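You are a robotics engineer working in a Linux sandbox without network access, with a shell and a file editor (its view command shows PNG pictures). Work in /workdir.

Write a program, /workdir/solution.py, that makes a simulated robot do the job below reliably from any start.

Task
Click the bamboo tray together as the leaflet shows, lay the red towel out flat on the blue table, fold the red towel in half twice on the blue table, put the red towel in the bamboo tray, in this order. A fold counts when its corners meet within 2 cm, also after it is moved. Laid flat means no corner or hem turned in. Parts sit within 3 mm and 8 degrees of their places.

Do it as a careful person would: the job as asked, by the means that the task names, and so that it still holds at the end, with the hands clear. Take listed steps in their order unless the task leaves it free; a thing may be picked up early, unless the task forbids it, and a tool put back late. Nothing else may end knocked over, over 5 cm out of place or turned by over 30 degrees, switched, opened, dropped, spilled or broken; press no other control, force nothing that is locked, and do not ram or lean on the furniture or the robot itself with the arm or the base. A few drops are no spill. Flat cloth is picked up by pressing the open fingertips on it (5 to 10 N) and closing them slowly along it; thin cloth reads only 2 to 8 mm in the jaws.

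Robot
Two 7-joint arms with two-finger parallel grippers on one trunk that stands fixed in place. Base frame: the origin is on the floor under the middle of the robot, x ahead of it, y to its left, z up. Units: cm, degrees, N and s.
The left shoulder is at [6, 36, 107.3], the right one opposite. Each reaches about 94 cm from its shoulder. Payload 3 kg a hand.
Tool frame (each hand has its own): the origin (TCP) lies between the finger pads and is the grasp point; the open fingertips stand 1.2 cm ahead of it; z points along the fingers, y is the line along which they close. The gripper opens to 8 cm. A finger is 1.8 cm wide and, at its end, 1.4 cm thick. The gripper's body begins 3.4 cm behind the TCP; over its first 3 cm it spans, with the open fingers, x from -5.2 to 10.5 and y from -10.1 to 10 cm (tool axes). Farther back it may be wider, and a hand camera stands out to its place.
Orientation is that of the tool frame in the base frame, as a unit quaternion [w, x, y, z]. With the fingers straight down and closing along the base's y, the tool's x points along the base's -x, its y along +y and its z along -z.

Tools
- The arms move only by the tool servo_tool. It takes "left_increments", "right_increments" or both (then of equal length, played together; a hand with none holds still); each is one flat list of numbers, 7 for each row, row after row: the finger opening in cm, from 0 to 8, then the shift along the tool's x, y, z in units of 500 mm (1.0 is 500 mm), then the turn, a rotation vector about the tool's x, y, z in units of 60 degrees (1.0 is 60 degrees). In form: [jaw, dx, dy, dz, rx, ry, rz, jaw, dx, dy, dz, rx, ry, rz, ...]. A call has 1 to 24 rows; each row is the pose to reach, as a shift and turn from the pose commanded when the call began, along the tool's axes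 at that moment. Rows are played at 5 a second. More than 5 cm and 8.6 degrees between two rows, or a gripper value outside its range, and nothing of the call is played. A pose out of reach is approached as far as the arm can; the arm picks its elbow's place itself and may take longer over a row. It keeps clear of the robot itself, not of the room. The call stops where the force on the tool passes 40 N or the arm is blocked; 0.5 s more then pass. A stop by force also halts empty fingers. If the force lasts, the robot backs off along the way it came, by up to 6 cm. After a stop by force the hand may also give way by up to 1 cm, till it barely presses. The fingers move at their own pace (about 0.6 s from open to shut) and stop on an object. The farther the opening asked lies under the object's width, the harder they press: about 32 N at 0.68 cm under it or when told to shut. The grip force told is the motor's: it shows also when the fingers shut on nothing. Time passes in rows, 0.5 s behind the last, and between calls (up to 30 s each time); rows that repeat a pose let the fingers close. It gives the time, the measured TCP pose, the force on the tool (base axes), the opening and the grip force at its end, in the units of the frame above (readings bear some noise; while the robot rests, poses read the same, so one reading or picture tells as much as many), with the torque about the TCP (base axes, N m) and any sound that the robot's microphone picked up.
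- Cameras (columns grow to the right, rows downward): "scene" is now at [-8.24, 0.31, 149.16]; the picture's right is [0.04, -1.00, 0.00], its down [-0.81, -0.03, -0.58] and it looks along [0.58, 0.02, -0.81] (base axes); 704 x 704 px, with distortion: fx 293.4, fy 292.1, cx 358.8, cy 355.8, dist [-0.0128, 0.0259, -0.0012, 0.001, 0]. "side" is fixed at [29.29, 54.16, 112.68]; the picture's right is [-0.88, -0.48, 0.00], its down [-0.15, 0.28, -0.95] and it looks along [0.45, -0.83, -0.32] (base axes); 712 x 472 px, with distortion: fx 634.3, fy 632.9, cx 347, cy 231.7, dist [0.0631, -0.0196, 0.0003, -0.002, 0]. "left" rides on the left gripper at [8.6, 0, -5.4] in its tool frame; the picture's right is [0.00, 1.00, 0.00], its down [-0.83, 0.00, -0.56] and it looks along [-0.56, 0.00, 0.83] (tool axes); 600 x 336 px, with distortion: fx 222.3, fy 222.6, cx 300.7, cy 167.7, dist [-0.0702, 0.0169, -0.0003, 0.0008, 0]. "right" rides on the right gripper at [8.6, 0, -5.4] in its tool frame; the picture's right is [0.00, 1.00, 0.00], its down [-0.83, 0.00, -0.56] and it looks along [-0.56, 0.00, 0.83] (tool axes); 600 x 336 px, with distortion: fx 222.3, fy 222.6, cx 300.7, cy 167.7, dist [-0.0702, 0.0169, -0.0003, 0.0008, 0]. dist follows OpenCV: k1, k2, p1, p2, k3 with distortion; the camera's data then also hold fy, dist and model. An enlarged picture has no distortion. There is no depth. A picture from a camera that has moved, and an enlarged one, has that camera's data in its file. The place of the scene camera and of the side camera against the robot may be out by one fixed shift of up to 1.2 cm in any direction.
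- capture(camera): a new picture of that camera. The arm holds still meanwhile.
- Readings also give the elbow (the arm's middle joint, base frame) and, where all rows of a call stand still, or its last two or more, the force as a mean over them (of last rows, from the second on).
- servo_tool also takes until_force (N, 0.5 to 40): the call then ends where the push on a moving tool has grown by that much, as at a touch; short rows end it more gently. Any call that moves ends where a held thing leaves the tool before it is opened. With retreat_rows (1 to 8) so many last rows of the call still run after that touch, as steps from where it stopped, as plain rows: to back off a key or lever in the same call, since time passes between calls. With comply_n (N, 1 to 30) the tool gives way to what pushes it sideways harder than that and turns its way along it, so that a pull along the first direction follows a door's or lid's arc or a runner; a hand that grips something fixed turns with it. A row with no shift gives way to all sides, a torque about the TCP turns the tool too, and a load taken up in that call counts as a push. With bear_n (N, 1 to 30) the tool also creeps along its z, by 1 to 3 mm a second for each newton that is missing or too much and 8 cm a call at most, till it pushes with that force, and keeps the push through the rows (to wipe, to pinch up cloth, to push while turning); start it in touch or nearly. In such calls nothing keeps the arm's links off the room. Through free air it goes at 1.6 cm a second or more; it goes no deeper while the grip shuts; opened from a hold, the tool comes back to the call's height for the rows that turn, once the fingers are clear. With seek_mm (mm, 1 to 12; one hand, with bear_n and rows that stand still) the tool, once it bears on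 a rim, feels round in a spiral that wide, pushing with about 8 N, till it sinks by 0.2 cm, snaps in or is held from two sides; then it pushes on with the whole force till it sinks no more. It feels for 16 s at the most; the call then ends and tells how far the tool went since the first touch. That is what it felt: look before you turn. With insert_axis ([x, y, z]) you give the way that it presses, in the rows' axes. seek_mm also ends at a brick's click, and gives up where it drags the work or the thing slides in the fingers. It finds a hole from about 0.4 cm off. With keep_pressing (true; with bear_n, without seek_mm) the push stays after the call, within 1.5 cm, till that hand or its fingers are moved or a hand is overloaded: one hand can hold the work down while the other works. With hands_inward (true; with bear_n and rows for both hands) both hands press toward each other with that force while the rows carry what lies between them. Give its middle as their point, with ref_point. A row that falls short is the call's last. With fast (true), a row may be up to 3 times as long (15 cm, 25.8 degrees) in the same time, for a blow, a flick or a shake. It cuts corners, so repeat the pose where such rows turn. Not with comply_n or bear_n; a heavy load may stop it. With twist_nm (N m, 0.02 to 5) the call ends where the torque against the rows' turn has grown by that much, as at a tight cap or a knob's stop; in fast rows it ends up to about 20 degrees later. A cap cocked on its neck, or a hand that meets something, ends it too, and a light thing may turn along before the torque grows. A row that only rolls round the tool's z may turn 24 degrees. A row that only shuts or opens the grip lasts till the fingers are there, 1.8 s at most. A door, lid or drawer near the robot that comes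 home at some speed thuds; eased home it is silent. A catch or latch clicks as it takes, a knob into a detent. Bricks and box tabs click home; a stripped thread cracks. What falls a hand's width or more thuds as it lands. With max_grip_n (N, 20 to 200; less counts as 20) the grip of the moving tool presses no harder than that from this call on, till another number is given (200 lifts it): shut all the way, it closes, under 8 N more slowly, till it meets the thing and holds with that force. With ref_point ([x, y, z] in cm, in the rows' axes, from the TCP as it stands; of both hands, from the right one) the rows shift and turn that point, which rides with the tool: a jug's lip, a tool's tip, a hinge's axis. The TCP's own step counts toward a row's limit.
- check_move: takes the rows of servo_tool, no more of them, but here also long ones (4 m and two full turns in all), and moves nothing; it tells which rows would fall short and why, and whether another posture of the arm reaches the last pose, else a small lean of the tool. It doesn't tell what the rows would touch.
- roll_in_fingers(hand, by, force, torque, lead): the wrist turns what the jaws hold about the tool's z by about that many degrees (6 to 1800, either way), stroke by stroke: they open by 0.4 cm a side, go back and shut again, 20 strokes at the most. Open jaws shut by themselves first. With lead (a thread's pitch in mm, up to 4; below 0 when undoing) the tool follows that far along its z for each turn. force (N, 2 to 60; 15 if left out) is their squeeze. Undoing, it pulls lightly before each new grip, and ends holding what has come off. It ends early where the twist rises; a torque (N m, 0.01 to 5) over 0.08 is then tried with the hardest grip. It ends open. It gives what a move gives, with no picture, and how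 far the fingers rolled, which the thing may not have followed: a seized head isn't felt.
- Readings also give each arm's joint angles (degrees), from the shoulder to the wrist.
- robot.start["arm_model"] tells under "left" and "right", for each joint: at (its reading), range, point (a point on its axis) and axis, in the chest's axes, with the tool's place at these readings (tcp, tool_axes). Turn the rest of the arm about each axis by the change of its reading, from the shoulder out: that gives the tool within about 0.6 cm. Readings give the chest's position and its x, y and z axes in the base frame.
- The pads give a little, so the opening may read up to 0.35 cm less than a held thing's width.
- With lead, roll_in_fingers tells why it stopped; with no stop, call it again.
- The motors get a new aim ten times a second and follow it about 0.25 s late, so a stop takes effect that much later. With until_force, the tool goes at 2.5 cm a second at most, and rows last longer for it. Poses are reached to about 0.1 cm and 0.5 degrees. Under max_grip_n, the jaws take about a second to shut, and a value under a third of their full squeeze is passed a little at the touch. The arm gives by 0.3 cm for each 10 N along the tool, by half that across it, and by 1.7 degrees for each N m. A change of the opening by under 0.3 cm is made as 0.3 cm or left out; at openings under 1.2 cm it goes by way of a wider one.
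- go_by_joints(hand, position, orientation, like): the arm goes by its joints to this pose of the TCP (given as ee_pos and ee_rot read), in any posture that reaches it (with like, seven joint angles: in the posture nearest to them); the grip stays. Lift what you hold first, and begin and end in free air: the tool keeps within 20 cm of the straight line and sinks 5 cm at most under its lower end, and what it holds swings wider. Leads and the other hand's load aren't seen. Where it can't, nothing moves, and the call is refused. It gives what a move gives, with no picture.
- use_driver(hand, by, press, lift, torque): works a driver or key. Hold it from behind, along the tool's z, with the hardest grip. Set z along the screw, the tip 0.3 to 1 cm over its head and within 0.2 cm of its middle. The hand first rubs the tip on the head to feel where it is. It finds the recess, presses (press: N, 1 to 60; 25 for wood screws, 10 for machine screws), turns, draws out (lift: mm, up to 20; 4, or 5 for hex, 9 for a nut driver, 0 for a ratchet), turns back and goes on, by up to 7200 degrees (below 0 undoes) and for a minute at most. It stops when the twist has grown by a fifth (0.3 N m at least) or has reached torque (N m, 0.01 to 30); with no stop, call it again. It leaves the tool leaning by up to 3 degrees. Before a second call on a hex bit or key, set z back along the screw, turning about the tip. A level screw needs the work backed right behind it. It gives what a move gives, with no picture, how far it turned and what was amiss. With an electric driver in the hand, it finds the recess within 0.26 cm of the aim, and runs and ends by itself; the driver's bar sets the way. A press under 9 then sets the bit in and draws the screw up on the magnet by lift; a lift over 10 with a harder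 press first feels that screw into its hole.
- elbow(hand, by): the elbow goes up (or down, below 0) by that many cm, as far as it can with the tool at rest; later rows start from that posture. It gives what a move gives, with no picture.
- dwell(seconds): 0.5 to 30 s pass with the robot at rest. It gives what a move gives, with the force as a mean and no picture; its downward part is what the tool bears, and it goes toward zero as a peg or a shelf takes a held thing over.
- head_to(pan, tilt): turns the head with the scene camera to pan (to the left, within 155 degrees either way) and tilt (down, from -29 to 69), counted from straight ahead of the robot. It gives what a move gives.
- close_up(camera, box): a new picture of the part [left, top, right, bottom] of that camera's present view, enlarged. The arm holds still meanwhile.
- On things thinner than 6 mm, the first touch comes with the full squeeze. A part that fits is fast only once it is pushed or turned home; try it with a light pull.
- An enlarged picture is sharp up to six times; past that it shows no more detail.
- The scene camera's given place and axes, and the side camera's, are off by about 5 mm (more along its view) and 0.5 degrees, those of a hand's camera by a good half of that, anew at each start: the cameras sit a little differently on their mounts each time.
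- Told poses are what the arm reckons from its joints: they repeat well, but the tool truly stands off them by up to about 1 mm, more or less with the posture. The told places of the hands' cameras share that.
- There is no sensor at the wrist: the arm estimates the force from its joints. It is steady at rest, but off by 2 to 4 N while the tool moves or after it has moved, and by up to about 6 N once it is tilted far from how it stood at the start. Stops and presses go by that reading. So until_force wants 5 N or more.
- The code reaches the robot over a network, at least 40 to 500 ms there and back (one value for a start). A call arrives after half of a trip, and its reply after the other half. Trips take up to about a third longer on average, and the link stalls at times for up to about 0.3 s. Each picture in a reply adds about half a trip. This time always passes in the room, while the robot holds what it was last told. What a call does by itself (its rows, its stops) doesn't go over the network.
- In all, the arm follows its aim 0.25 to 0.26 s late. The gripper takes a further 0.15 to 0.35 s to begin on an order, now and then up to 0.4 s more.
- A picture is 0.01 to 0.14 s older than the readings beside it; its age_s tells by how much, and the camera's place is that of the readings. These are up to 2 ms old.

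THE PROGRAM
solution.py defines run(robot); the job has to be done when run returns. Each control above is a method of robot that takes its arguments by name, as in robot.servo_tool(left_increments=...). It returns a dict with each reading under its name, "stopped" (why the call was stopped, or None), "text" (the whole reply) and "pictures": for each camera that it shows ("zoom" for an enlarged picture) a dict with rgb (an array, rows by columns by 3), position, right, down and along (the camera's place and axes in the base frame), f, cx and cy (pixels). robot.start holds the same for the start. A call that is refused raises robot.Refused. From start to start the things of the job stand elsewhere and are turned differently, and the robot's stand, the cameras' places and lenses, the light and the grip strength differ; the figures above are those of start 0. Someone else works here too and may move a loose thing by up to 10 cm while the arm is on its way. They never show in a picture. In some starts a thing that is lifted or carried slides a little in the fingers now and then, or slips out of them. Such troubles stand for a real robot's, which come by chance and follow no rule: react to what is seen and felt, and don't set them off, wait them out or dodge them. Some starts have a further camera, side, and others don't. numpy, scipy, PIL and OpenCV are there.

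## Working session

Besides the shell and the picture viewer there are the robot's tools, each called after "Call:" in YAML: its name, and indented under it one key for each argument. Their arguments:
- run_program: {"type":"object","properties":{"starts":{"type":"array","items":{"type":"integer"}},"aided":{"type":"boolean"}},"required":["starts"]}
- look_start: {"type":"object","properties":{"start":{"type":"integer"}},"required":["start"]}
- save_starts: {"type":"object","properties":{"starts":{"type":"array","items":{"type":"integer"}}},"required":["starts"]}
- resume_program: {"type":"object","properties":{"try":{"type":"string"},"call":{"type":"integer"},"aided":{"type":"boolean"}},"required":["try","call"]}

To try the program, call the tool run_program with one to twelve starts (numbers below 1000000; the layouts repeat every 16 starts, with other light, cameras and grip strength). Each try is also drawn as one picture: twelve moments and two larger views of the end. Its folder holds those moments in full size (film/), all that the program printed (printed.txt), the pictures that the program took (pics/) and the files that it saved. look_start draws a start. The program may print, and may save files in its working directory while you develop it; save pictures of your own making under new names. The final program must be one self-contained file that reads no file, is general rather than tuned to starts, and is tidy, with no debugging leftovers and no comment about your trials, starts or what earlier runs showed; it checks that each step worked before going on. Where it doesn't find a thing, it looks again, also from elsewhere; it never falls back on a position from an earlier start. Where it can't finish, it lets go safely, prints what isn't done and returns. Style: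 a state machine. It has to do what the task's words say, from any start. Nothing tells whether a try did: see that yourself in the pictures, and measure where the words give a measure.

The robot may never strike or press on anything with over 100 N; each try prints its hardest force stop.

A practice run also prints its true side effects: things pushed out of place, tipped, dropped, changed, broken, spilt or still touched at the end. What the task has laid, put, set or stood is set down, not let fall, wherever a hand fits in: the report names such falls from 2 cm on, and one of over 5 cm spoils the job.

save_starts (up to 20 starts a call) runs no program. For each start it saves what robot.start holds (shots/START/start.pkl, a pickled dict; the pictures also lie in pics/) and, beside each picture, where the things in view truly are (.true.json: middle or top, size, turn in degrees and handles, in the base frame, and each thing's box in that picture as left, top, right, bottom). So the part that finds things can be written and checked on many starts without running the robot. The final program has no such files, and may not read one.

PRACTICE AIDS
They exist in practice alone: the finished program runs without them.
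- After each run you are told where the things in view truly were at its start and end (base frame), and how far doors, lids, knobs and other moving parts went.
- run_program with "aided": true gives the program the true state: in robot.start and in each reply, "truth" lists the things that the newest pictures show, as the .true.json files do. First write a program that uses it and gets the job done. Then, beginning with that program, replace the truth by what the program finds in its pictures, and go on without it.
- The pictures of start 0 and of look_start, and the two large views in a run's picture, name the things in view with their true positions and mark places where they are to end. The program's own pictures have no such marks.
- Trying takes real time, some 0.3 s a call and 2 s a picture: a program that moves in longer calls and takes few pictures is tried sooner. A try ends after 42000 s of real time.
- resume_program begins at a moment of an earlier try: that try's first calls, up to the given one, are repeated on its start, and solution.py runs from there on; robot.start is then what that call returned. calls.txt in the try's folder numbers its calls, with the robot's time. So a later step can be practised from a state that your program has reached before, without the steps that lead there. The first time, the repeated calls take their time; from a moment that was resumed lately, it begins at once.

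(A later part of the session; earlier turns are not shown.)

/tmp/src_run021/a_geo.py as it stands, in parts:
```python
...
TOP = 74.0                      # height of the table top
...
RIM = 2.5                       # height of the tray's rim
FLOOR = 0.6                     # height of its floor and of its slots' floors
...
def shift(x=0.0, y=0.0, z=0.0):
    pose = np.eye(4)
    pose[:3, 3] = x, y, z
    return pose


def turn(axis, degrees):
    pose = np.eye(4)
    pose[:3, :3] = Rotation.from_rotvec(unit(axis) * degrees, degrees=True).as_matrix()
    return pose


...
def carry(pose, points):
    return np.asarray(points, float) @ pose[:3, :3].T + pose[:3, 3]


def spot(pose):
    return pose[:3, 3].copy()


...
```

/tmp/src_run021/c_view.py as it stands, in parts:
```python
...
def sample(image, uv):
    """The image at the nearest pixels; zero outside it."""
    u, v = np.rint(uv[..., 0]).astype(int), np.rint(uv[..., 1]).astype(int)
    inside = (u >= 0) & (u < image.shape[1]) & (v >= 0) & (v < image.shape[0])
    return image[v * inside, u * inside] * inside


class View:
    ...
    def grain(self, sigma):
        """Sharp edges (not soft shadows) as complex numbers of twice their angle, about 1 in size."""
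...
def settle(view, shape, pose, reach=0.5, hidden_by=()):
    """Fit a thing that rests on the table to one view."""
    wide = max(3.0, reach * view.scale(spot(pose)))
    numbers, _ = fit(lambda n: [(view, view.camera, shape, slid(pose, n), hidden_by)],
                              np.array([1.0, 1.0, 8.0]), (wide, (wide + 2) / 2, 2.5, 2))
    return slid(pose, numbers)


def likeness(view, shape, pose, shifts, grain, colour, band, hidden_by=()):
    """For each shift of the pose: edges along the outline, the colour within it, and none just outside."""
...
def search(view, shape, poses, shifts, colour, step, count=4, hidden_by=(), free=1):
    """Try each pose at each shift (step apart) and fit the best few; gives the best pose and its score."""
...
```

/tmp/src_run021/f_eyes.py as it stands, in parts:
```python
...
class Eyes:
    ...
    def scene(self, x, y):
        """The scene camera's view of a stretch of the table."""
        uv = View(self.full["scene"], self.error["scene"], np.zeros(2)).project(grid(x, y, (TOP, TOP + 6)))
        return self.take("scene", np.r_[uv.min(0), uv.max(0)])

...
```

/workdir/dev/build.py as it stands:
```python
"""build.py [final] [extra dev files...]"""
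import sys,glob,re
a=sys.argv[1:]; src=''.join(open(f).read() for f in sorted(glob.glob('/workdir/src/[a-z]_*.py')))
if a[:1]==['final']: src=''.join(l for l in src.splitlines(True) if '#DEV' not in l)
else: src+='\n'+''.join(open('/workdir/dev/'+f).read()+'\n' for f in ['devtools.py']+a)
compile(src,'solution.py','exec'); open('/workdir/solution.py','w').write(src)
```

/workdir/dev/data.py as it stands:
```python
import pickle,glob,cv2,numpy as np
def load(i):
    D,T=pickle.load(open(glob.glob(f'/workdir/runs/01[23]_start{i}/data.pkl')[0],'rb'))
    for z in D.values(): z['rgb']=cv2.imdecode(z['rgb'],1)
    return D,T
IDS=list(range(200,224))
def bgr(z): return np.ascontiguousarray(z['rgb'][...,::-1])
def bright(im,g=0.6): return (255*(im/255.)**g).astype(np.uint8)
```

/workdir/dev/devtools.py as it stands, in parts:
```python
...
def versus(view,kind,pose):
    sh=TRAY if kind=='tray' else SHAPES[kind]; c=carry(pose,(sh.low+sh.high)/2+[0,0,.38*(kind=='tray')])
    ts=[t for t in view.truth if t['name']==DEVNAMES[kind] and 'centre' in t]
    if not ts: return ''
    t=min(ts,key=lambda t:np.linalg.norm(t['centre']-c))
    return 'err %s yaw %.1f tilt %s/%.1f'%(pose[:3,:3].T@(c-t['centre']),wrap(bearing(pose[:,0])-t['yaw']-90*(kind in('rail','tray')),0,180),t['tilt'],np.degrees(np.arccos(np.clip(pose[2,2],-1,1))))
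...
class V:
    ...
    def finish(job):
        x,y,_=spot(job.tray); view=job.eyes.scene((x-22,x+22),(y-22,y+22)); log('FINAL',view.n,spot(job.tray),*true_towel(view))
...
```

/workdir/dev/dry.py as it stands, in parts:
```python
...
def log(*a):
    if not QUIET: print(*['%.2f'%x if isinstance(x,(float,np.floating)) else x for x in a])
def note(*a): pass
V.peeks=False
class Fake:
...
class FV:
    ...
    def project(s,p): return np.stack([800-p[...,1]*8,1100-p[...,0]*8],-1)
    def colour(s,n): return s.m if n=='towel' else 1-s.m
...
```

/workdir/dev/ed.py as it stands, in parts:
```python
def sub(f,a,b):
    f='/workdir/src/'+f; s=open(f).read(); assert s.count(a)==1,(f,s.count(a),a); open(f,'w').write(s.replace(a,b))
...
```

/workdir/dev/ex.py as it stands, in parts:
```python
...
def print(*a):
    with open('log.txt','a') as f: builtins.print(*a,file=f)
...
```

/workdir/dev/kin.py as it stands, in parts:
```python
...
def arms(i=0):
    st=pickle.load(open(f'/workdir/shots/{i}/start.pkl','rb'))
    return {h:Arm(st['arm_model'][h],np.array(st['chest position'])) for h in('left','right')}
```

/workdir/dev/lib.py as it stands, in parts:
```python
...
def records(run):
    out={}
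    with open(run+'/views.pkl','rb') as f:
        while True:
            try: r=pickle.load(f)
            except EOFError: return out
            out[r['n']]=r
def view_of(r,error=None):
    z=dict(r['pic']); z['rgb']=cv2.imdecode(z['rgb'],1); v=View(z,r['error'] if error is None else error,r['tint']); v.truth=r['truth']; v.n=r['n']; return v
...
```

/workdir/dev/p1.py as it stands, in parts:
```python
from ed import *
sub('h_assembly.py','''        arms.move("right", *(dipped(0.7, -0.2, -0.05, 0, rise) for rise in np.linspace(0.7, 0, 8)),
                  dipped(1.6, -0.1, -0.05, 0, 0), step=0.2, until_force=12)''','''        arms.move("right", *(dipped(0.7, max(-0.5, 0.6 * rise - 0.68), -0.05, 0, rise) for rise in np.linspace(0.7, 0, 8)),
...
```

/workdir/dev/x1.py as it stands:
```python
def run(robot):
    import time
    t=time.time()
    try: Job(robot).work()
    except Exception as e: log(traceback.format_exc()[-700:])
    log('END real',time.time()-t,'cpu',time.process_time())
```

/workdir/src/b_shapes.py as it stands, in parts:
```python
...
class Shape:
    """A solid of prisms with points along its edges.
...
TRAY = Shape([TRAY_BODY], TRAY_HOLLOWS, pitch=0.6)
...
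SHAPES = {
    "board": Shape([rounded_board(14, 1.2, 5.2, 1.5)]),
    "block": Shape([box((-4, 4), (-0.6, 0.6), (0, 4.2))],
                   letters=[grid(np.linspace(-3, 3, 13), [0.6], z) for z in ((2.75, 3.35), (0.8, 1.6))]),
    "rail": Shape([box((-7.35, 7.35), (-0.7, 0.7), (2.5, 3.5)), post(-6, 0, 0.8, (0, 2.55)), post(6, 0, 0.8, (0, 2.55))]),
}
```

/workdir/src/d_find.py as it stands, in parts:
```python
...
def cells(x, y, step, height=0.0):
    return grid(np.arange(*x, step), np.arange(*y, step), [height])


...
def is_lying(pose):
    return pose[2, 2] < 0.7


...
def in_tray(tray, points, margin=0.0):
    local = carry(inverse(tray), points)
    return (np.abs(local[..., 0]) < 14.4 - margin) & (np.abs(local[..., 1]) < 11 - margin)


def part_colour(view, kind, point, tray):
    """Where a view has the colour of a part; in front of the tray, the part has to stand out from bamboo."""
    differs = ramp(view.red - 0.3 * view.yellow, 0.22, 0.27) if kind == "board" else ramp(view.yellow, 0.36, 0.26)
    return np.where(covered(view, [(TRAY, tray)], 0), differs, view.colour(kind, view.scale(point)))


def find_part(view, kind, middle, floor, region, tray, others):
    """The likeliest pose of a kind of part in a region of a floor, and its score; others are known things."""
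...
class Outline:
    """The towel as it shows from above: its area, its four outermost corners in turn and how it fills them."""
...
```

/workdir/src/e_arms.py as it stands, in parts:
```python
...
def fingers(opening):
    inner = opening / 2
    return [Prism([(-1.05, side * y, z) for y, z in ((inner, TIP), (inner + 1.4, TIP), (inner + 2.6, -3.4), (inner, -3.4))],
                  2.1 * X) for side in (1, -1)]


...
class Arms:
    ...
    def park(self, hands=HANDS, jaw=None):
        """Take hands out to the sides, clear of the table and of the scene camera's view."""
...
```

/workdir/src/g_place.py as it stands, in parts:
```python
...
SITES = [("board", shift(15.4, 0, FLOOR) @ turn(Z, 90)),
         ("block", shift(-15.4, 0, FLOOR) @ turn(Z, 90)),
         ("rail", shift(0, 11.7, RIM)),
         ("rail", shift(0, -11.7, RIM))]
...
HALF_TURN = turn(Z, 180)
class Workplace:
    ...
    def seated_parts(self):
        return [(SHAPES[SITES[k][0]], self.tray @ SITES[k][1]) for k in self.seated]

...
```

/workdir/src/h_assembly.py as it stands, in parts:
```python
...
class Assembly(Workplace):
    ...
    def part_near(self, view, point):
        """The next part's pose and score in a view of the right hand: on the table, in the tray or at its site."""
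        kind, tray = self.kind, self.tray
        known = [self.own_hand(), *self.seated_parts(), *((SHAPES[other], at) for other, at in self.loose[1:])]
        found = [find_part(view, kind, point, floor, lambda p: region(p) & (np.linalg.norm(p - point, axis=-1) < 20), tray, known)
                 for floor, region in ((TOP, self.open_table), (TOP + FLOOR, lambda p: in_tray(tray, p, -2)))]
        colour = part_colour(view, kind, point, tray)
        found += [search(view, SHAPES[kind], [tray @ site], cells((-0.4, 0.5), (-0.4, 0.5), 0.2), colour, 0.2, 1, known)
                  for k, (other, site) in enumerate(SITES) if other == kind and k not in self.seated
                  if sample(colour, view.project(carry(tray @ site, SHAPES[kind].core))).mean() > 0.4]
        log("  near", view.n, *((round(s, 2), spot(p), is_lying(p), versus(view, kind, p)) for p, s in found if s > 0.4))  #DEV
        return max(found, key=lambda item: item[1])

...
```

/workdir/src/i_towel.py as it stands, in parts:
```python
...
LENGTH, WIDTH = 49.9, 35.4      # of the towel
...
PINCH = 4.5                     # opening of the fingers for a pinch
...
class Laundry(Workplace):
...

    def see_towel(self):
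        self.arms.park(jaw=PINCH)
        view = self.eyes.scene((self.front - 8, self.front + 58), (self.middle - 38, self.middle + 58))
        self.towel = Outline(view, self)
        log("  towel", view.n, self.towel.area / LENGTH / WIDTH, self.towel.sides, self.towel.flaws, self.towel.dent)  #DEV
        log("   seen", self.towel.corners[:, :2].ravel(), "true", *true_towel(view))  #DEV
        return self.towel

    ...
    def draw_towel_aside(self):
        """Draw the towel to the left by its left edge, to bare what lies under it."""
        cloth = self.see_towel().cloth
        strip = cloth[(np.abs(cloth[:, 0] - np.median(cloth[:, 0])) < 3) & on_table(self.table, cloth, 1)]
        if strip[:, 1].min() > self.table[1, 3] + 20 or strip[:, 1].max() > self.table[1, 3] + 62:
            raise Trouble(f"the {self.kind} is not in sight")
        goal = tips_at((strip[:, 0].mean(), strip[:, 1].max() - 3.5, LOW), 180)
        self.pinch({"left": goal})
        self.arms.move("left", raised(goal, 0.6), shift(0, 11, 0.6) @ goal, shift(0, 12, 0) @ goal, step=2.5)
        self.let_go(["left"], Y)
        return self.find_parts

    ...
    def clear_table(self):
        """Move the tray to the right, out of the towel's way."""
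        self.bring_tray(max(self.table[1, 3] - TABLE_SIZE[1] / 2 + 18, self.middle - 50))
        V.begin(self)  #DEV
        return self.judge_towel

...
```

```bash
cd /workdir && sed -e 's/^for front,cy,first,lay in (.*/for front,cy,first,lay in ((45.3,-15,"flat","A"),):/' dev/dry.py > /tmp/dry1.py && sed -i 's/^V.peeks=False/V.peeks=False\n_ch=Laundry.cheapest\ndef ch(s,o):\n    [print("     o",round(x[0],2),x[1][0],round(s.effort(x[1][0]),2),round(s.effort(x[1][-1]),2)) for x in sorted(o,key=lambda i:i[0])[:10]]; return _ch(s,o)\nLaundry.cheapest=ch/' /tmp/dry1.py && python3 /tmp/dry1.py 2>&1 | grep "   o " | cut -c1-200
```

```text
     o 7.06 Hold([83.86 11.09 75.02] way 94 span 44.6 (90, 90) lean [-20.95  -1.48]) 3.07 1.42
     o 10.49 Hold([52.99  8.91 74.7 ] way 94 span 44.6 (0, 0) lean [-0.  0.]) 4.22 6.3
     o 12.18 Hold([52.99  8.91 74.7 ] way 94 span 44.6 (90, 90) lean [-0. -0.]) 8.0 4.66
     o 12.97 Hold([52.99  8.91 74.7 ] way 94 span 44.6 (0, 180) lean [-0.  0.]) 8.0 4.98
     o 13.69 Hold([ 70.02 -12.56  75.02] way 184 span 30.3 (0, 0) lean [-20.95  -1.49]) 10.71 1.59
     o 14.18 Hold([ 70.02 -12.56  75.02] way 184 span 30.3 (0, 180) lean [-20.95  -1.49]) 10.72 1.59
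     o 14.59 Hold([66.83 32.56 75.02] way 4 span 30.3 (180, 180) lean [-20.95  -1.49]) 5.5 9.32
     o 14.65 Hold([ 70.02 -12.56  75.02] way 184 span 30.3 (180, 180) lean [-20.95  -1.49]) 10.72 1.59
     o 15.91 Hold([66.83 32.56 75.02] way 4 span 30.3 (0, 180) lean [-20.95  -1.49]) 5.78 9.89
     o 16.12 Hold([52.99  8.91 74.7 ] way 94 span 44.6 (180, 180) lean [ 0. -0.]) 10.06 6.04
```

```bash
cd /workdir && sed -i 's/self.middle - 50))/self.middle - 56))/' src/i_towel.py && cat > dev/t26.py <<'E'
from lib import *
import time
class J(Assembly):
    def __init__(s): pass
def true_tray(v,near=None):
    t=[t for t in v.truth if t['name']=='bamboo tray' and 'centre' in t]
    if not t: return None
    t=t[0]; return shift(t['centre'][0],t['centre'][1],TOP)@turn(Z,t['yaw']+90)
cases=[('021_start7',13,'board'),('021_start7',18,'board'),('021_start1',13,'board'),('021_start1',14,'board'),('021_start9',19,'block'),('021_start9',20,'block'),('021_start9',28,'rail'),('021_start9',30,'rail'),('021_start9',37,'rail'),('021_start9',45,'rail'),('021_start0',16,'board'),
 # nothing loose in the tray
 ('021_start7',7,'board'),('021_start7',7,'block'),('021_start7',7,'rail'),('021_start7',2,'board'),('021_start7',2,'block'),('021_start7',2,'rail'),('021_start1',7,'board'),('021_start1',3,'board'),('021_start1',3,'rail'),('021_start1',3,'block'),('021_start4',3,'board'),('021_start4',4,'block'),('021_start4',7,'board'),('021_start12',7,'board'),('021_start12',3,'board'),('021_start12',3,'rail')]
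for run,n,kind in cases:
    R=records('/workdir/runs/'+run); v=view_of(R[n]); tray=true_tray(v)
    if tray is None: print(run,n,'no tray'); continue
    best=None
    for fl in (np.eye(4),HALF_TURN):
        p=settle(v,TRAY,tray@fl); sc=likeness(v,TRAY,p,np.zeros((1,3)),v.grain(1),v.colour('tray'),3)[0]
        if best is None or sc>best[0]: best=sc,p
    tray=best[1]
    j=J(); j.tray=tray; j.seated={'board':[],'block':[0],'rail':[0,1]}[kind] if (run,n) in [(c[0],c[1]) for c in cases[:11]] else []
    known=j.seated_parts()
    if R[n]['camera']=='right': known=known+[(Shape(fingers(R[n]['width']['right']),pitch=2),R[n]['pose']['right'])]
    t=time.time()
    pose,score=find_part(v,kind,spot(tray),TOP+FLOOR,lambda p:in_tray(tray,p,-2*(R[n]['camera']=='right')),tray,known)
    col=part_colour(v,kind,spot(tray),tray)
    ss=[(k,round(float(sample(col,v.project(carry(tray@site,SHAPES[kind].core))).mean()),2),round(search(v,SHAPES[kind],[tray@site],cells((-.4,.5),(-.4,.5),.2),col,.2,1,known)[1],2)) for k,(o,site) in enumerate(SITES) if o==kind]
    print(run,n,R[n]['camera'],kind,round(score,2),*(() if pose is None else (is_lying(pose),versus(v,kind,pose))),ss,round(time.time()-t,1))
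E
cd dev && python3 t26.py 2>&1 | cut -c1-200
```

```text
021_start7 13 scene board 1.08 False err [-0.08  0.07 -0.  ] yaw -0.4 tilt 0/0.0 [(0, 0.38, np.float64(0.5))] 0.9
021_start7 18 right board 1.27 False err [ 0.09  0.08 -0.  ] yaw -0.1 tilt 0/0.0 [(0, 0.16, np.float64(0.32))] 0.8
021_start1 13 scene board 1.39 True err [ 0.05 -0.    0.13] yaw -0.7 tilt 90/90.0 [(0, 0.48, np.float64(0.54))] 0.8
021_start1 14 right board 0.79 True err [ 0.27 -0.   -1.65] yaw 6.3 tilt 90/90.0 [(0, 0.09, np.float64(0.77))] 0.4
021_start9 19 scene block 0.0 [(1, 0.0, np.float64(-0.12))] 0.1
021_start9 20 right block 0.19 True err [ 6.18  0.6  -6.9 ] yaw 0.2 tilt 90/90.0 [(1, 0.0, np.float64(-0.24))] 0.2
021_start9 28 scene rail 1.12 False err [-0.12  0.13  0.05] yaw 0.1 tilt 0/0.0 [(2, 0.15, np.float64(0.32)), (3, 0.19, np.float64(0.36))] 0.5
021_start9 30 right rail 0.0 [(2, 0.0, np.float64(0.0)), (3, 0.0, np.float64(0.0))] 0.0
021_start9 37 right rail 1.26 False err [0.11 0.09 0.05] yaw -0.4 tilt 0/0.0 [(2, 0.0, np.float64(0.0)), (3, 0.37, np.float64(0.47))] 0.6
021_start9 45 right rail 1.14 True err [-0.07  0.08  0.01] yaw -0.4 tilt 94/94.0 [(2, 0.13, np.float64(0.3)), (3, 0.36, np.float64(1.1))] 0.6
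021_start0 16 scene board 0.54 False err [-0.14  1.28 -0.  ] yaw -12.4 tilt 0/0.0 [(0, 0.9, np.float64(1.04))] 0.2
021_start7 7 scene board 0.0 [(0, 0.26, np.float64(0.57))] 0.1
021_start7 7 scene block 0.0 [(1, 0.03, np.float64(-0.03))] 0.1
021_start7 7 scene rail 0.0 [(2, 0.13, np.float64(0.25)), (3, 0.05, np.float64(0.24))] 0.1
021_start7 2 right board 0.7 False err [16.96 19.24  0.6 ] yaw 69.6 tilt 0/0.0 [(0, 0.47, np.float64(0.67))] 0.5
021_start7 2 right block 0.53 False err [-29.37  21.84   0.6 ] yaw 86.4 tilt 0/0.0 [(1, 0.14, np.float64(0.21))] 0.3
021_start7 2 right rail 0.0 [(2, 0.39, np.float64(0.8)), (3, 0.22, np.float64(0.33))] 0.1
021_start1 7 scene board 0.0 [(0, 0.01, np.float64(0.32))] 0.1
021_start1 3 right board 0.32 False err [-34.08   9.73   0.5 ] yaw -23.2 tilt 1/0.0 [(0, 0.3, np.float64(0.4))] 0.1
021_start1 3 right rail 0.0 [(2, 0.23, np.float64(0.34)), (3, 0.33, np.float64(0.43))] 0.1
021_start1 3 right block 0.15 False err [-15.13  13.57   0.6 ] yaw 72.3 tilt 0/0.0 [(1, 0.02, np.float64(0.16))] 0.2
021_start4 3 right board 0.0 [(0, 0.0, np.float64(0.85))] 0.0
021_start4 4 right block 0.68 False err [-19.34  42.15   0.6 ] yaw 42.4 tilt 0/0.0 [(1, 0.0, np.float64(0.54))] 0.4
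021_start4 7 scene board 0.0 [(0, 0.12, np.float64(0.43))] 0.1
021_start12 7 scene board 0.0 [(0, 0.26, np.float64(0.45))] 0.1
021_start12 3 right board 0.0 [(0, 0.04, np.float64(0.17))] 0.1
021_start12 3 right rail 0.0 [(2, 0.44, np.float64(0.46)), (3, 0.31, np.float64(0.32))] 0.1
```

```bash
cd /workdir/dev && python3 - <<'E'
from ed import *
sub('h_assembly.py','SHAPES[kind].core))).mean() > 0.4]','SHAPES[kind].core))).mean() > 0.6]')
sub('i_towel.py','''        self.see_towel()
        V.finish(self)  #DEV
        return None
''','''        return self.check_stowed

    def check_stowed(self):
        """See that the towel lies folded within the tray's walls."""
        towel = self.see_towel(TOP + RIM)
        within = in_tray(self.tray, towel.cloth, -2).mean()
        log("  within", within)  #DEV
        V.finish(self)  #DEV
        if within > 0.95 and 0.75 < towel.area / (LENGTH * WIDTH / 4) < 1.45:
            return None
        return self.clear_table if within < 0.1 else self.give_up
''')
sub('i_towel.py','''    def see_towel(self):
        self.arms.park(jaw=PINCH)
        view = self.eyes.scene((self.front - 8, self.front + 58), (self.middle - 38, self.middle + 58))
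        self.towel = Outline(view, self)''','''    def see_towel(self, height=TOP):
        self.arms.park(jaw=PINCH)
        view = self.eyes.scene((self.front - 8, self.front + 58), (self.middle - 48, self.middle + 58))
        self.towel = Outline(view, self, height)''')
E
cd .. && python3 dev/dry.py q 2>&1 | cut -c1-250 | grep -v BODY | tail -40; python3 dev/build.py x1.py
```

```text
##### 45.3 -5 heap B
== spread 0
== smooth 52
== fold 65
== draw_to_edge 89
== fold_again 102
== draw_to_edge 137
== stow 149
== stow 149
== check_stowed 175
== clear_table 179
== stow 179
== stow 179
== check_stowed 205
== clear_table 208
== stow 208
== stow 208
== check_stowed 234
== clear_table 238
238 {('spread', 'right'): (np.float64(1.0), array([ 86.,  -3., 112.]), -22), ('fold', 'left'): (np.float64(1.2), array([80., -4., 77.]), -28), ('judge_towel', 'left'): (np.float64(1.1), array([80., -4., 96.]), -28), ('fold_again', 'left'): (np.float6
##### 45.3 -5 turned B
== drag 0
== fold 15
== draw_to_edge 39
== fold_again 51
== draw_to_edge 86
== stow 99
== stow 99
== check_stowed 125
== clear_table 128
== stow 128
== stow 128
== check_stowed 154
== clear_table 158
== stow 158
== stow 158
== check_stowed 184
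== clear_table 187
== stow 187
187 {('fold', 'left'): (np.float64(1.2), array([80., -4., 77.]), -28), ('judge_towel', 'left'): (np.float64(1.1), array([80., -4., 96.]), -28), ('fold_again', 'left'): (np.float64(0.8), array([43., 22., 87.]), 69), ('stow', 'left'): (np.float64(0.8),
```

Call:
run_program:
  starts: [0,1,7,9,4,5,6,15,11,13,3,8]
  aided: true

```text
start 0: the program ran to its end; ended at 671 s after 345 calls; force stops 0; side effects: none; picture: runs/022_start0/film.png
truly, at the start (base frame, cm): bamboo tray middle [73.0, -53.0, 75.7], turned -104.0 degrees; back board middle [76.8, -27.6, 76.6], turned -92.0 degrees; name block middle [67.9, -29.5, 76.1], turned -69.0 degrees; black side rail middle [76.1, -12.9, 74.8], turned -117.0 degrees; black side rail middle [51.1, -20.6, 74.8], turned -170.0 degrees; red towel middle [68.8, 11.5, 74.1], its own corners [[49.5, -12.9, 74.1], [84.3, -14.3, 76.0], [87.9, 34.9, 74.1], [52.5, 37.0, 74.1]], 100% lying open; blue table top [81.5, -15.0, 74.0], turned -90.0 degrees; bamboo tray top [73.0, -53.0, 74.6], turned -104.0 degrees
truly, at the end (base frame, cm): bamboo tray middle [59.7, -22.0, 75.7], turned -179.0 degrees; back board middle [59.9, -37.5, 77.2], turned -179.0 degrees; name block middle [59.5, -6.6, 76.7], turned 0.0 degrees; black side rail middle [71.4, -21.9, 78.2], turned 1.0 degrees; black side rail middle [48.0, -22.1, 78.2], turned -179.0 degrees; red towel middle [58.6, -22.3, 75.1], its own corners [[49.3, -11.6, 75.0], [49.8, -11.0, 74.9], [49.1, -11.2, 74.7], [50.6, -11.0, 75.2]], 27% lying open; blue table top [81.5, -15.0, 74.0], turned -90.0 degrees; bamboo tray top [59.7, -22.0, 74.6], turned -179.0 degrees
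insert: the block has not gone down into its slot
recover: what the hand held has slipped out of it
insert: the block has not gone down into its slot
stand_up: what the hand held has slipped out of it

start 1: the program ran to its end; ended at 610 s after 324 calls; force stops 0; side effects: none; picture: runs/022_start1/film.png
truly, at the start (base frame, cm): bamboo tray middle [58.2, -40.5, 75.7], turned 73.0 degrees; back board middle [66.3, -9.3, 76.7], turned -92.0 degrees; name block middle [56.6, -13.0, 76.1], turned -89.0 degrees; black side rail middle [74.2, -6.9, 74.8], turned 10.0 degrees; black side rail middle [40.4, -14.1, 75.7], turned -119.0 degrees; red towel middle [53.7, 18.4, 74.1], its own corners [[31.8, -3.6, 74.1], [66.9, -8.9, 74.1], [75.3, 39.5, 74.1], [40.2, 45.7, 74.1]], 100% lying open; blue table top [66.5, -5.0, 74.0], turned -90.0 degrees; bamboo tray top [58.2, -40.5, 74.6], turned 73.0 degrees
truly, at the end (base frame, cm): bamboo tray middle [44.7, -52.1, 75.7], turned 1.0 degrees; back board middle [44.3, -36.7, 77.2], turned -179.0 degrees; name block middle [45.1, -67.5, 76.7], turned -178.0 degrees; black side rail middle [33.0, -52.4, 78.2], turned -179.0 degrees; black side rail middle [56.4, -51.8, 78.2], turned -179.0 degrees; red towel middle [46.0, -1.2, 74.2], its own corners [[28.4, 11.3, 73.4], [63.8, 9.9, 74.1], [64.4, 9.7, 74.2], [28.9, 11.6, 74.1]], 52% lying open; blue table top [66.5, -5.0, 74.0], turned -90.0 degrees; bamboo tray top [44.7, -52.1, 74.6], turned 1.0 degrees
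fold_again: the hands do not get through with the towel
fold_again: the hands do not get through with the towel
fold_again: the hands do not get through with the towel
fold_again: the hands do not get through with the towel
fold_again: the hands do not get through with the towel
fold_again: the hands do not get through with the towel
fold_again: the hands do not get through with the towel
fold_again: the hands do not get through with the towel
fold_again: the hands do not get through with the towel
Not done: fold it again, put it in the tray.

start 7: the program ran to its end; ended at 719 s after 338 calls; force stops 3, the hardest at 54 N; side effects: none; picture: runs/022_start7/film.png
truly, at the start (base frame, cm): bamboo tray middle [56.5, -39.9, 75.7], turned 6.0 degrees; back board middle [71.9, -5.4, 76.6], turned -70.0 degrees; name block middle [62.8, -3.0, 76.1], turned 10.0 degrees; black side rail middle [57.9, -12.3, 74.8], turned -43.0 degrees; black side rail middle [48.9, 0.1, 74.8], turned -88.0 degrees; red towel middle [59.0, 15.1, 75.9], its own corners [[49.6, 25.2, 76.2], [51.1, 5.4, 74.1], [70.0, 7.7, 74.5], [70.1, 21.8, 74.1]], 23% lying open; blue table top [71.5, -5.0, 74.0], turned -90.0 degrees; bamboo tray top [56.5, -39.9, 74.6], turned 6.0 degrees; leaflet middle [89.6, -12.5, 87.3], turned -82.0 degrees
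truly, at the end (base frame, cm): bamboo tray middle [50.0, -51.1, 75.7], turned 1.0 degrees; back board middle [49.8, -35.7, 77.2], turned -180.0 degrees; name block middle [50.2, -66.5, 76.7], turned 1.0 degrees; black side rail middle [61.7, -51.0, 78.2], turned -179.0 degrees; black side rail middle [38.3, -51.3, 78.2], turned -179.0 degrees; red towel middle [56.0, 12.9, 74.3], its own corners [[73.6, -11.2, 74.1], [38.9, -11.4, 74.1], [38.9, 29.0, 74.1], [66.3, 28.1, 74.3]], 88% lying open; blue table top [71.5, -5.0, 74.0], turned -90.0 degrees; bamboo tray top [50.0, -51.1, 74.6], turned 1.0 degrees; leaflet middle [89.6, -12.5, 87.3], turned -82.0 degrees
spread: the towel does not come up in the fingers

start 9: the program ran to its end; ended at 949 s after 406 calls; force stops 2, the hardest at 40 N; side effects: none; picture: runs/022_start9/film.png
truly, at the start (base frame, cm): bamboo tray middle [68.0, -25.5, 75.7], turned -89.0 degrees; back board middle [76.1, 1.5, 76.6], turned -78.0 degrees; name block middle [71.4, -9.1, 76.1], turned -176.0 degrees; black side rail middle [64.1, 10.3, 74.8], turned 99.0 degrees; black side rail middle [51.6, -5.8, 75.7], turned -83.0 degrees; red towel middle [64.0, 25.1, 75.9], its own corners [[54.6, 35.2, 76.2], [56.1, 15.4, 74.1], [75.0, 17.7, 74.5], [75.1, 31.8, 74.1]], 23% lying open; blue table top [76.5, 5.0, 74.0], turned -90.0 degrees; bamboo tray top [68.0, -25.5, 74.6], turned -89.0 degrees; leaflet middle [91.2, 11.2, 87.3], turned -93.0 degrees
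truly, at the end (base frame, cm): bamboo tray middle [54.9, -26.5, 75.7], turned -1.0 degrees; back board middle [55.1, -11.1, 77.2], turned -1.0 degrees; name block middle [54.6, -41.9, 76.7], turned -2.0 degrees; black side rail middle [66.6, -26.7, 78.2], turned -1.0 degrees; black side rail middle [43.2, -26.3, 78.2], turned -1.0 degrees; red towel middle [47.9, 6.8, 74.5], its own corners [[39.7, 18.2, 74.4], [39.8, 18.8, 74.3], [38.9, 18.5, 73.8], [40.8, 18.7, 74.5]], 26% lying open; blue table top [76.5, 5.0, 74.0], turned -90.0 degrees; bamboo tray top [54.9, -26.5, 74.6], turned -1.0 degrees
align: what the hand held has slipped out of it
stand_up: what the hand held has slipped out of it
pick: what the hand held has slipped out of it

start 4: the program ran to its end; ended at 662 s after 329 calls; force stops 7, the hardest at 61 N; side effects: none; picture: runs/022_start4/film.png
truly, at the start (base frame, cm): bamboo tray middle [60.2, -40.1, 75.7], turned 30.0 degrees; back board middle [67.3, -5.2, 76.6], turned -83.0 degrees; name block middle [72.2, -3.0, 76.1], turned -103.0 degrees; black side rail middle [46.3, -0.1, 74.8], turned -93.0 degrees; black side rail middle [57.2, -9.5, 74.8], turned 180.0 degrees; red towel middle [59.0, 20.1, 75.9], its own corners [[49.6, 30.2, 76.2], [51.1, 10.4, 74.1], [70.0, 12.7, 74.5], [70.1, 26.8, 74.1]], 23% lying open; blue table top [71.5, 0.0, 74.0], turned -90.0 degrees; bamboo tray top [60.2, -40.1, 74.6], turned 30.0 degrees; leaflet middle [92.3, 0.7, 87.3], turned -95.0 degrees
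truly, at the end (base frame, cm): bamboo tray middle [50.1, -46.9, 75.7], turned 0.0 degrees; back board middle [50.0, -31.5, 77.2], turned -180.0 degrees; name block middle [50.3, -62.3, 76.7], turned -179.0 degrees; black side rail middle [38.4, -47.0, 78.2], turned -180.0 degrees; black side rail middle [61.8, -46.8, 78.2], turned 0.0 degrees; red towel middle [56.7, 16.2, 75.2], its own corners [[45.5, 12.5, 74.1], [56.5, 1.5, 74.1], [70.7, 33.8, 74.1], [36.2, 30.6, 74.3]], 50% lying open; blue table top [71.5, 0.0, 74.0], turned -90.0 degrees; bamboo tray top [50.1, -46.9, 74.6], turned 0.0 degrees
spread: the towel has slipped out of the fingers
spread: the towel does not come up in the fingers
recover: a hand was stopped on its way: stopped in row 4 (right hand): the force on the tool passed its limit at 61 N (the readings are from after the stop); the commanded pose is now the measured one
spread: what the hand held has slipped out of it
Not done: lay the towel flat, fold it, fold it again, put it in the tray.

start 5: the program ran to its end; ended at 687 s after 361 calls; force stops 10, the hardest at 107 N; side effects: red towel on the floor; picture: runs/022_start5/film.png
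truly, at the start (base frame, cm): bamboo tray middle [57.3, -37.8, 75.7], turned 75.0 degrees; back board middle [73.8, -6.5, 76.6], turned -96.0 degrees; name block middle [67.5, -9.2, 76.1], turned -56.0 degrees; black side rail middle [49.1, -0.9, 74.8], turned -136.0 degrees; black side rail middle [54.4, -14.7, 74.8], turned 115.0 degrees; red towel middle [57.6, 24.2, 74.1], its own corners [[47.7, -5.0, 75.8], [81.3, 4.8, 75.2], [67.5, 52.7, 74.1], [33.5, 42.6, 73.8]], 100% lying open; blue table top [71.5, 0.0, 74.0], turned -90.0 degrees; bamboo tray top [57.3, -37.8, 74.6], turned 75.0 degrees; leaflet middle [91.1, 0.8, 87.3], turned -85.0 degrees
truly, at the end (base frame, cm): bamboo tray middle [49.9, -46.8, 75.7], turned 1.0 degrees; back board middle [49.5, -31.4, 77.2], turned -179.0 degrees; name block middle [50.3, -62.2, 76.7], turned -178.0 degrees; black side rail middle [61.6, -46.5, 78.2], turned 1.0 degrees; black side rail middle [38.2, -47.1, 78.2], turned -178.0 degrees; red towel middle [34.1, -11.0, 2.0], its own corners [[38.7, -2.2, 0.1], [18.0, -19.7, 0.1], [34.9, -14.2, 0.1], [40.5, -10.9, 0.1]], 21% lying open; blue table top [71.5, 0.0, 74.0], turned -90.0 degrees; bamboo tray top [49.9, -46.8, 74.6], turned 1.0 degrees
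draw_towel_aside: what the hand held has slipped out of it
spread: the towel does not come up in the fingers
spread: the towel does not come up in the fingers
spread: the towel does not come up in the fingers
spread: the towel does not come up in the fingers
judge_towel: the towel is not in sight
judge_towel: the towel is not in sight
judge_towel: the towel is not in sight
judge_towel: the towel is not in sight
judge_towel: the towel is not in sight
Not done: lay the towel flat, fold it, fold it again, put it in the tray.

start 6: the program ran to its end; ended at 768 s after 356 calls; force stops 4, the hardest at 74 N; side effects: red towel is still touched; picture: runs/022_start6/film.png
truly, at the start (base frame, cm): bamboo tray middle [71.5, -47.8, 75.7], turned 87.0 degrees; back board middle [75.6, -14.5, 76.6], turned -64.0 degrees; name block middle [59.4, -23.1, 76.1], turned -168.0 degrees; black side rail middle [68.0, 1.6, 74.8], turned -95.0 degrees; black side rail middle [59.7, -13.1, 74.8], turned 65.0 degrees; red towel middle [64.0, 15.1, 75.9], its own corners [[54.6, 25.2, 76.2], [56.1, 5.4, 74.1], [75.0, 7.8, 74.5], [75.1, 21.8, 74.1]], 23% lying open; blue table top [76.5, -5.0, 74.0], turned -90.0 degrees; bamboo tray top [71.5, -47.8, 74.6], turned 87.0 degrees; leaflet middle [92.9, 1.9, 87.3], turned -83.0 degrees
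truly, at the end (base frame, cm): bamboo tray middle [54.8, -47.4, 75.7], turned 2.0 degrees; back board middle [54.3, -32.0, 77.2], turned -179.0 degrees; name block middle [55.2, -62.8, 76.7], turned -178.0 degrees; black side rail middle [66.5, -47.0, 78.2], turned 2.0 degrees; black side rail middle [43.1, -47.7, 78.2], turned -178.0 degrees; red towel middle [47.1, 1.2, 76.1], its own corners [[35.9, -20.1, 75.9], [55.1, 1.5, 74.3], [58.3, 7.6, 75.8], [55.8, 12.1, 74.1]], 23% lying open; blue table top [76.5, -5.0, 74.0], turned -90.0 degrees; bamboo tray top [54.8, -47.4, 74.6], turned 2.0 degrees; leaflet middle [92.9, 1.9, 87.3], turned -83.0 degrees
spread: the towel does not come up in the fingers
spread: the towel does not come up in the fingers
spread: the towel does not come up in the fingers
spread: the towel does not come up in the fingers
spread: the towel does not come up in the fingers

start 15: the program ran to its end; ended at 917 s after 435 calls; force stops 1, the hardest at 55 N; side effects: none; picture: runs/022_start15/film.png
truly, at the start (base frame, cm): bamboo tray middle [67.3, -50.5, 75.7], turned -105.0 degrees; back board middle [76.5, -15.5, 76.6], turned -115.0 degrees; name block middle [62.4, -28.2, 76.1], turned 123.0 degrees; black side rail middle [52.8, -10.2, 74.8], turned 79.0 degrees; black side rail middle [48.9, -25.7, 74.8], turned 131.0 degrees; red towel middle [64.0, 5.0, 75.9], its own corners [[54.7, 15.1, 76.2], [56.1, -4.6, 74.1], [75.0, -2.3, 74.5], [75.1, 11.8, 74.1]], 23% lying open; blue table top [76.5, -15.0, 74.0], turned -90.0 degrees; bamboo tray top [67.3, -50.5, 74.6], turned -105.0 degrees; leaflet middle [97.0, -10.9, 87.3], turned -89.0 degrees
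truly, at the end (base frame, cm): bamboo tray middle [54.9, -47.4, 75.7], turned -179.0 degrees; back board middle [55.0, -62.8, 77.2], turned -179.0 degrees; name block middle [54.8, -32.0, 76.7], turned -180.0 degrees; black side rail middle [66.6, -47.3, 78.2], turned -179.0 degrees; black side rail middle [43.2, -47.5, 78.2], turned -179.0 degrees; red towel middle [58.9, 10.5, 74.4], its own corners [[75.1, 30.0, 74.8], [42.7, 32.3, 75.1], [40.6, -2.8, 74.1], [68.6, -1.7, 74.1]], 80% lying open; blue table top [76.5, -15.0, 74.0], turned -90.0 degrees; bamboo tray top [54.9, -47.4, 74.6], turned -179.0 degrees
align: what the hand held has slipped out of it
pick: what the hand held has slipped out of it
pick: what the hand held has slipped out of it
align: what the hand held has slipped out of it
align: what the hand held has slipped out of it
align: what the hand held has slipped out of it
spread: the towel does not come up in the fingers
spread: the towel does not come up in the fingers
recover: a hand was stopped on its way: stopped in row 3 (left hand): the force on the tool passed its limit at 55 N (the readings are from after the stop) (hand on the other arm); the commanded pose is now the measured one

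start 11: the program ran to its end; ended at 631 s after 300 calls; force stops 1, the hardest at 46 N; side effects: none; picture: runs/022_start11/film.png
truly, at the start (base frame, cm): bamboo tray middle [62.7, -31.3, 75.7], turned 179.0 degrees; back board middle [76.5, 0.2, 76.6], turned -80.0 degrees; name block middle [84.3, -12.3, 76.1], turned 156.0 degrees; black side rail middle [63.3, -7.7, 74.8], turned -103.0 degrees; black side rail middle [58.7, 2.6, 74.8], turned -69.0 degrees; red towel middle [64.0, 20.1, 75.9], its own corners [[54.6, 30.2, 76.2], [56.1, 10.4, 74.1], [75.0, 12.7, 74.5], [75.1, 26.8, 74.1]], 23% lying open; blue table top [76.5, 0.0, 74.0], turned -90.0 degrees; bamboo tray top [62.7, -31.3, 74.6], turned 179.0 degrees
truly, at the end (base frame, cm): bamboo tray middle [54.9, -47.0, 75.7], turned 179.0 degrees; back board middle [54.7, -62.4, 77.2], turned 180.0 degrees; name block middle [55.1, -31.6, 76.7], turned 179.0 degrees; black side rail middle [66.6, -47.1, 78.2], turned -1.0 degrees; black side rail middle [43.2, -46.8, 78.2], turned 179.0 degrees; red towel middle [60.1, 13.0, 74.3], its own corners [[42.2, -2.0, 74.1], [71.2, -4.2, 74.1], [77.7, 36.2, 74.1], [44.6, 34.6, 74.1]], 89% lying open; blue table top [76.5, 0.0, 74.0], turned -90.0 degrees; bamboo tray top [54.9, -47.0, 74.6], turned 179.0 degrees
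Not done: lay the towel flat, fold it, fold it again, put it in the tray.

start 13: the program ran to its end; ended at 456 s after 263 calls; force stops 2, the hardest at 40 N; side effects: red towel on the floor; picture: runs/022_start13/film.png
truly, at the start (base frame, cm): bamboo tray middle [68.3, -33.5, 75.7], turned -17.0 degrees; back board middle [77.5, -0.6, 76.6], turned -86.0 degrees; name block middle [74.1, 3.6, 76.1], turned 92.0 degrees; black side rail middle [56.3, 10.6, 74.8], turned -84.0 degrees; black side rail middle [56.9, -6.3, 74.8], turned -111.0 degrees; red towel middle [64.0, 25.1, 75.9], its own corners [[54.6, 35.2, 76.2], [56.1, 15.4, 74.1], [75.0, 17.8, 74.5], [75.1, 31.8, 74.1]], 23% lying open; blue table top [76.5, 5.0, 74.0], turned -90.0 degrees; bamboo tray top [68.3, -33.5, 74.6], turned -17.0 degrees; leaflet middle [90.5, 8.6, 87.3], turned -91.0 degrees
truly, at the end (base frame, cm): bamboo tray middle [54.9, -41.9, 75.7], turned 1.0 degrees; back board middle [54.7, -26.4, 77.2], turned 1.0 degrees; name block middle [55.1, -57.2, 76.7], turned 1.0 degrees; black side rail middle [43.2, -42.0, 78.2], turned -179.0 degrees; black side rail middle [66.6, -41.7, 78.2], turned -179.0 degrees; red towel middle [18.4, 25.3, 1.8], its own corners [[8.6, 28.3, 1.3], [5.6, 40.9, 0.1], [37.0, 14.9, 0.3], [22.2, 27.3, 1.5]], 23% lying open; blue table top [76.5, 5.0, 74.0], turned -90.0 degrees; bamboo tray top [54.9, -41.9, 74.6], turned 1.0 degrees
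stand_up: what the hand held has slipped out of it
spread: the towel does not come up in the fingers
judge_towel: the towel is not in sight
judge_towel: the towel is not in sight
judge_towel: the towel is not in sight
judge_towel: the towel is not in sight
judge_towel: the towel is not in sight
judge_towel: the towel is not in sight
judge_towel: the towel is not in sight
judge_towel: the towel is not in sight
Not done: lay the towel flat, fold it, fold it again, put it in the tray.

start 3: the program ran to its end; ended at 377 s after 238 calls; force stops 0; side effects: none; picture: runs/022_start3/film.png
truly, at the start (base frame, cm): bamboo tray middle [64.5, -40.5, 75.7], turned 79.0 degrees; back board middle [78.5, -9.9, 76.6], turned -61.0 degrees; name block middle [50.6, -4.5, 76.2], turned -173.0 degrees; black side rail middle [58.4, -17.8, 74.8], turned -100.0 degrees; red towel middle [64.2, 21.8, 74.2], its own corners [[52.9, -6.9, 74.1], [86.9, 1.2, 74.4], [75.5, 49.8, 74.1], [41.0, 41.4, 74.1]], 100% lying open; blue table top [76.5, -5.0, 74.0], turned -90.0 degrees; bamboo tray top [64.5, -40.5, 74.6], turned 79.0 degrees
truly, at the end (base frame, cm): bamboo tray middle [62.2, -41.3, 75.7], turned 78.0 degrees; back board middle [47.2, -38.0, 77.2], turned 77.0 degrees; name block middle [77.3, -44.6, 76.7], turned -101.0 degrees; black side rail middle [59.7, -52.7, 78.2], turned 78.0 degrees; red towel middle [64.2, 21.8, 74.2], its own corners [[53.0, -7.0, 74.1], [86.9, 1.2, 74.4], [75.5, 49.8, 74.1], [41.0, 41.4, 74.1]], 100% lying open; blue table top [76.5, -5.0, 74.0], turned -90.0 degrees; bamboo tray top [62.2, -41.3, 74.6], turned 78.0 degrees
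pick: what the hand held has slipped out of it
Not done: click in the rail, lay the towel flat, fold it, fold it again, put it in the tray.

start 8: the program ran to its end; ended at 701 s after 363 calls; force stops 7, the hardest at 73 N; side effects: none; picture: runs/022_start8/film.png
truly, at the start (base frame, cm): bamboo tray middle [63.9, -47.9, 75.7], turned -11.0 degrees; back board middle [70.4, -18.9, 76.6], turned -84.0 degrees; name block middle [79.3, -24.4, 76.1], turned 34.0 degrees; black side rail middle [43.3, -19.7, 74.8], turned 38.0 degrees; black side rail middle [61.4, -16.2, 74.8], turned 142.0 degrees; red towel middle [60.0, 10.6, 74.1], its own corners [[48.7, -18.4, 74.1], [82.8, -10.1, 74.1], [71.3, 38.5, 74.1], [36.8, 30.2, 74.1]], 100% lying open; blue table top [71.5, -15.0, 74.0], turned -90.0 degrees; bamboo tray top [63.9, -47.9, 74.6], turned -11.0 degrees
truly, at the end (base frame, cm): bamboo tray middle [50.1, -50.9, 75.7], turned 0.0 degrees; back board middle [50.0, -35.5, 77.2], turned 1.0 degrees; name block middle [50.2, -66.3, 76.7], turned 1.0 degrees; black side rail middle [38.4, -51.0, 78.2], turned 0.0 degrees; black side rail middle [61.8, -50.9, 78.2], turned 0.0 degrees; red towel middle [42.3, 3.1, 74.4], its own corners [[33.2, 14.1, 74.1], [33.2, 13.7, 74.0], [33.1, 14.1, 73.9], [33.7, 14.3, 74.5]], 26% lying open; blue table top [71.5, -15.0, 74.0], turned -90.0 degrees; bamboo tray top [50.1, -50.9, 74.6], turned 0.0 degrees
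```

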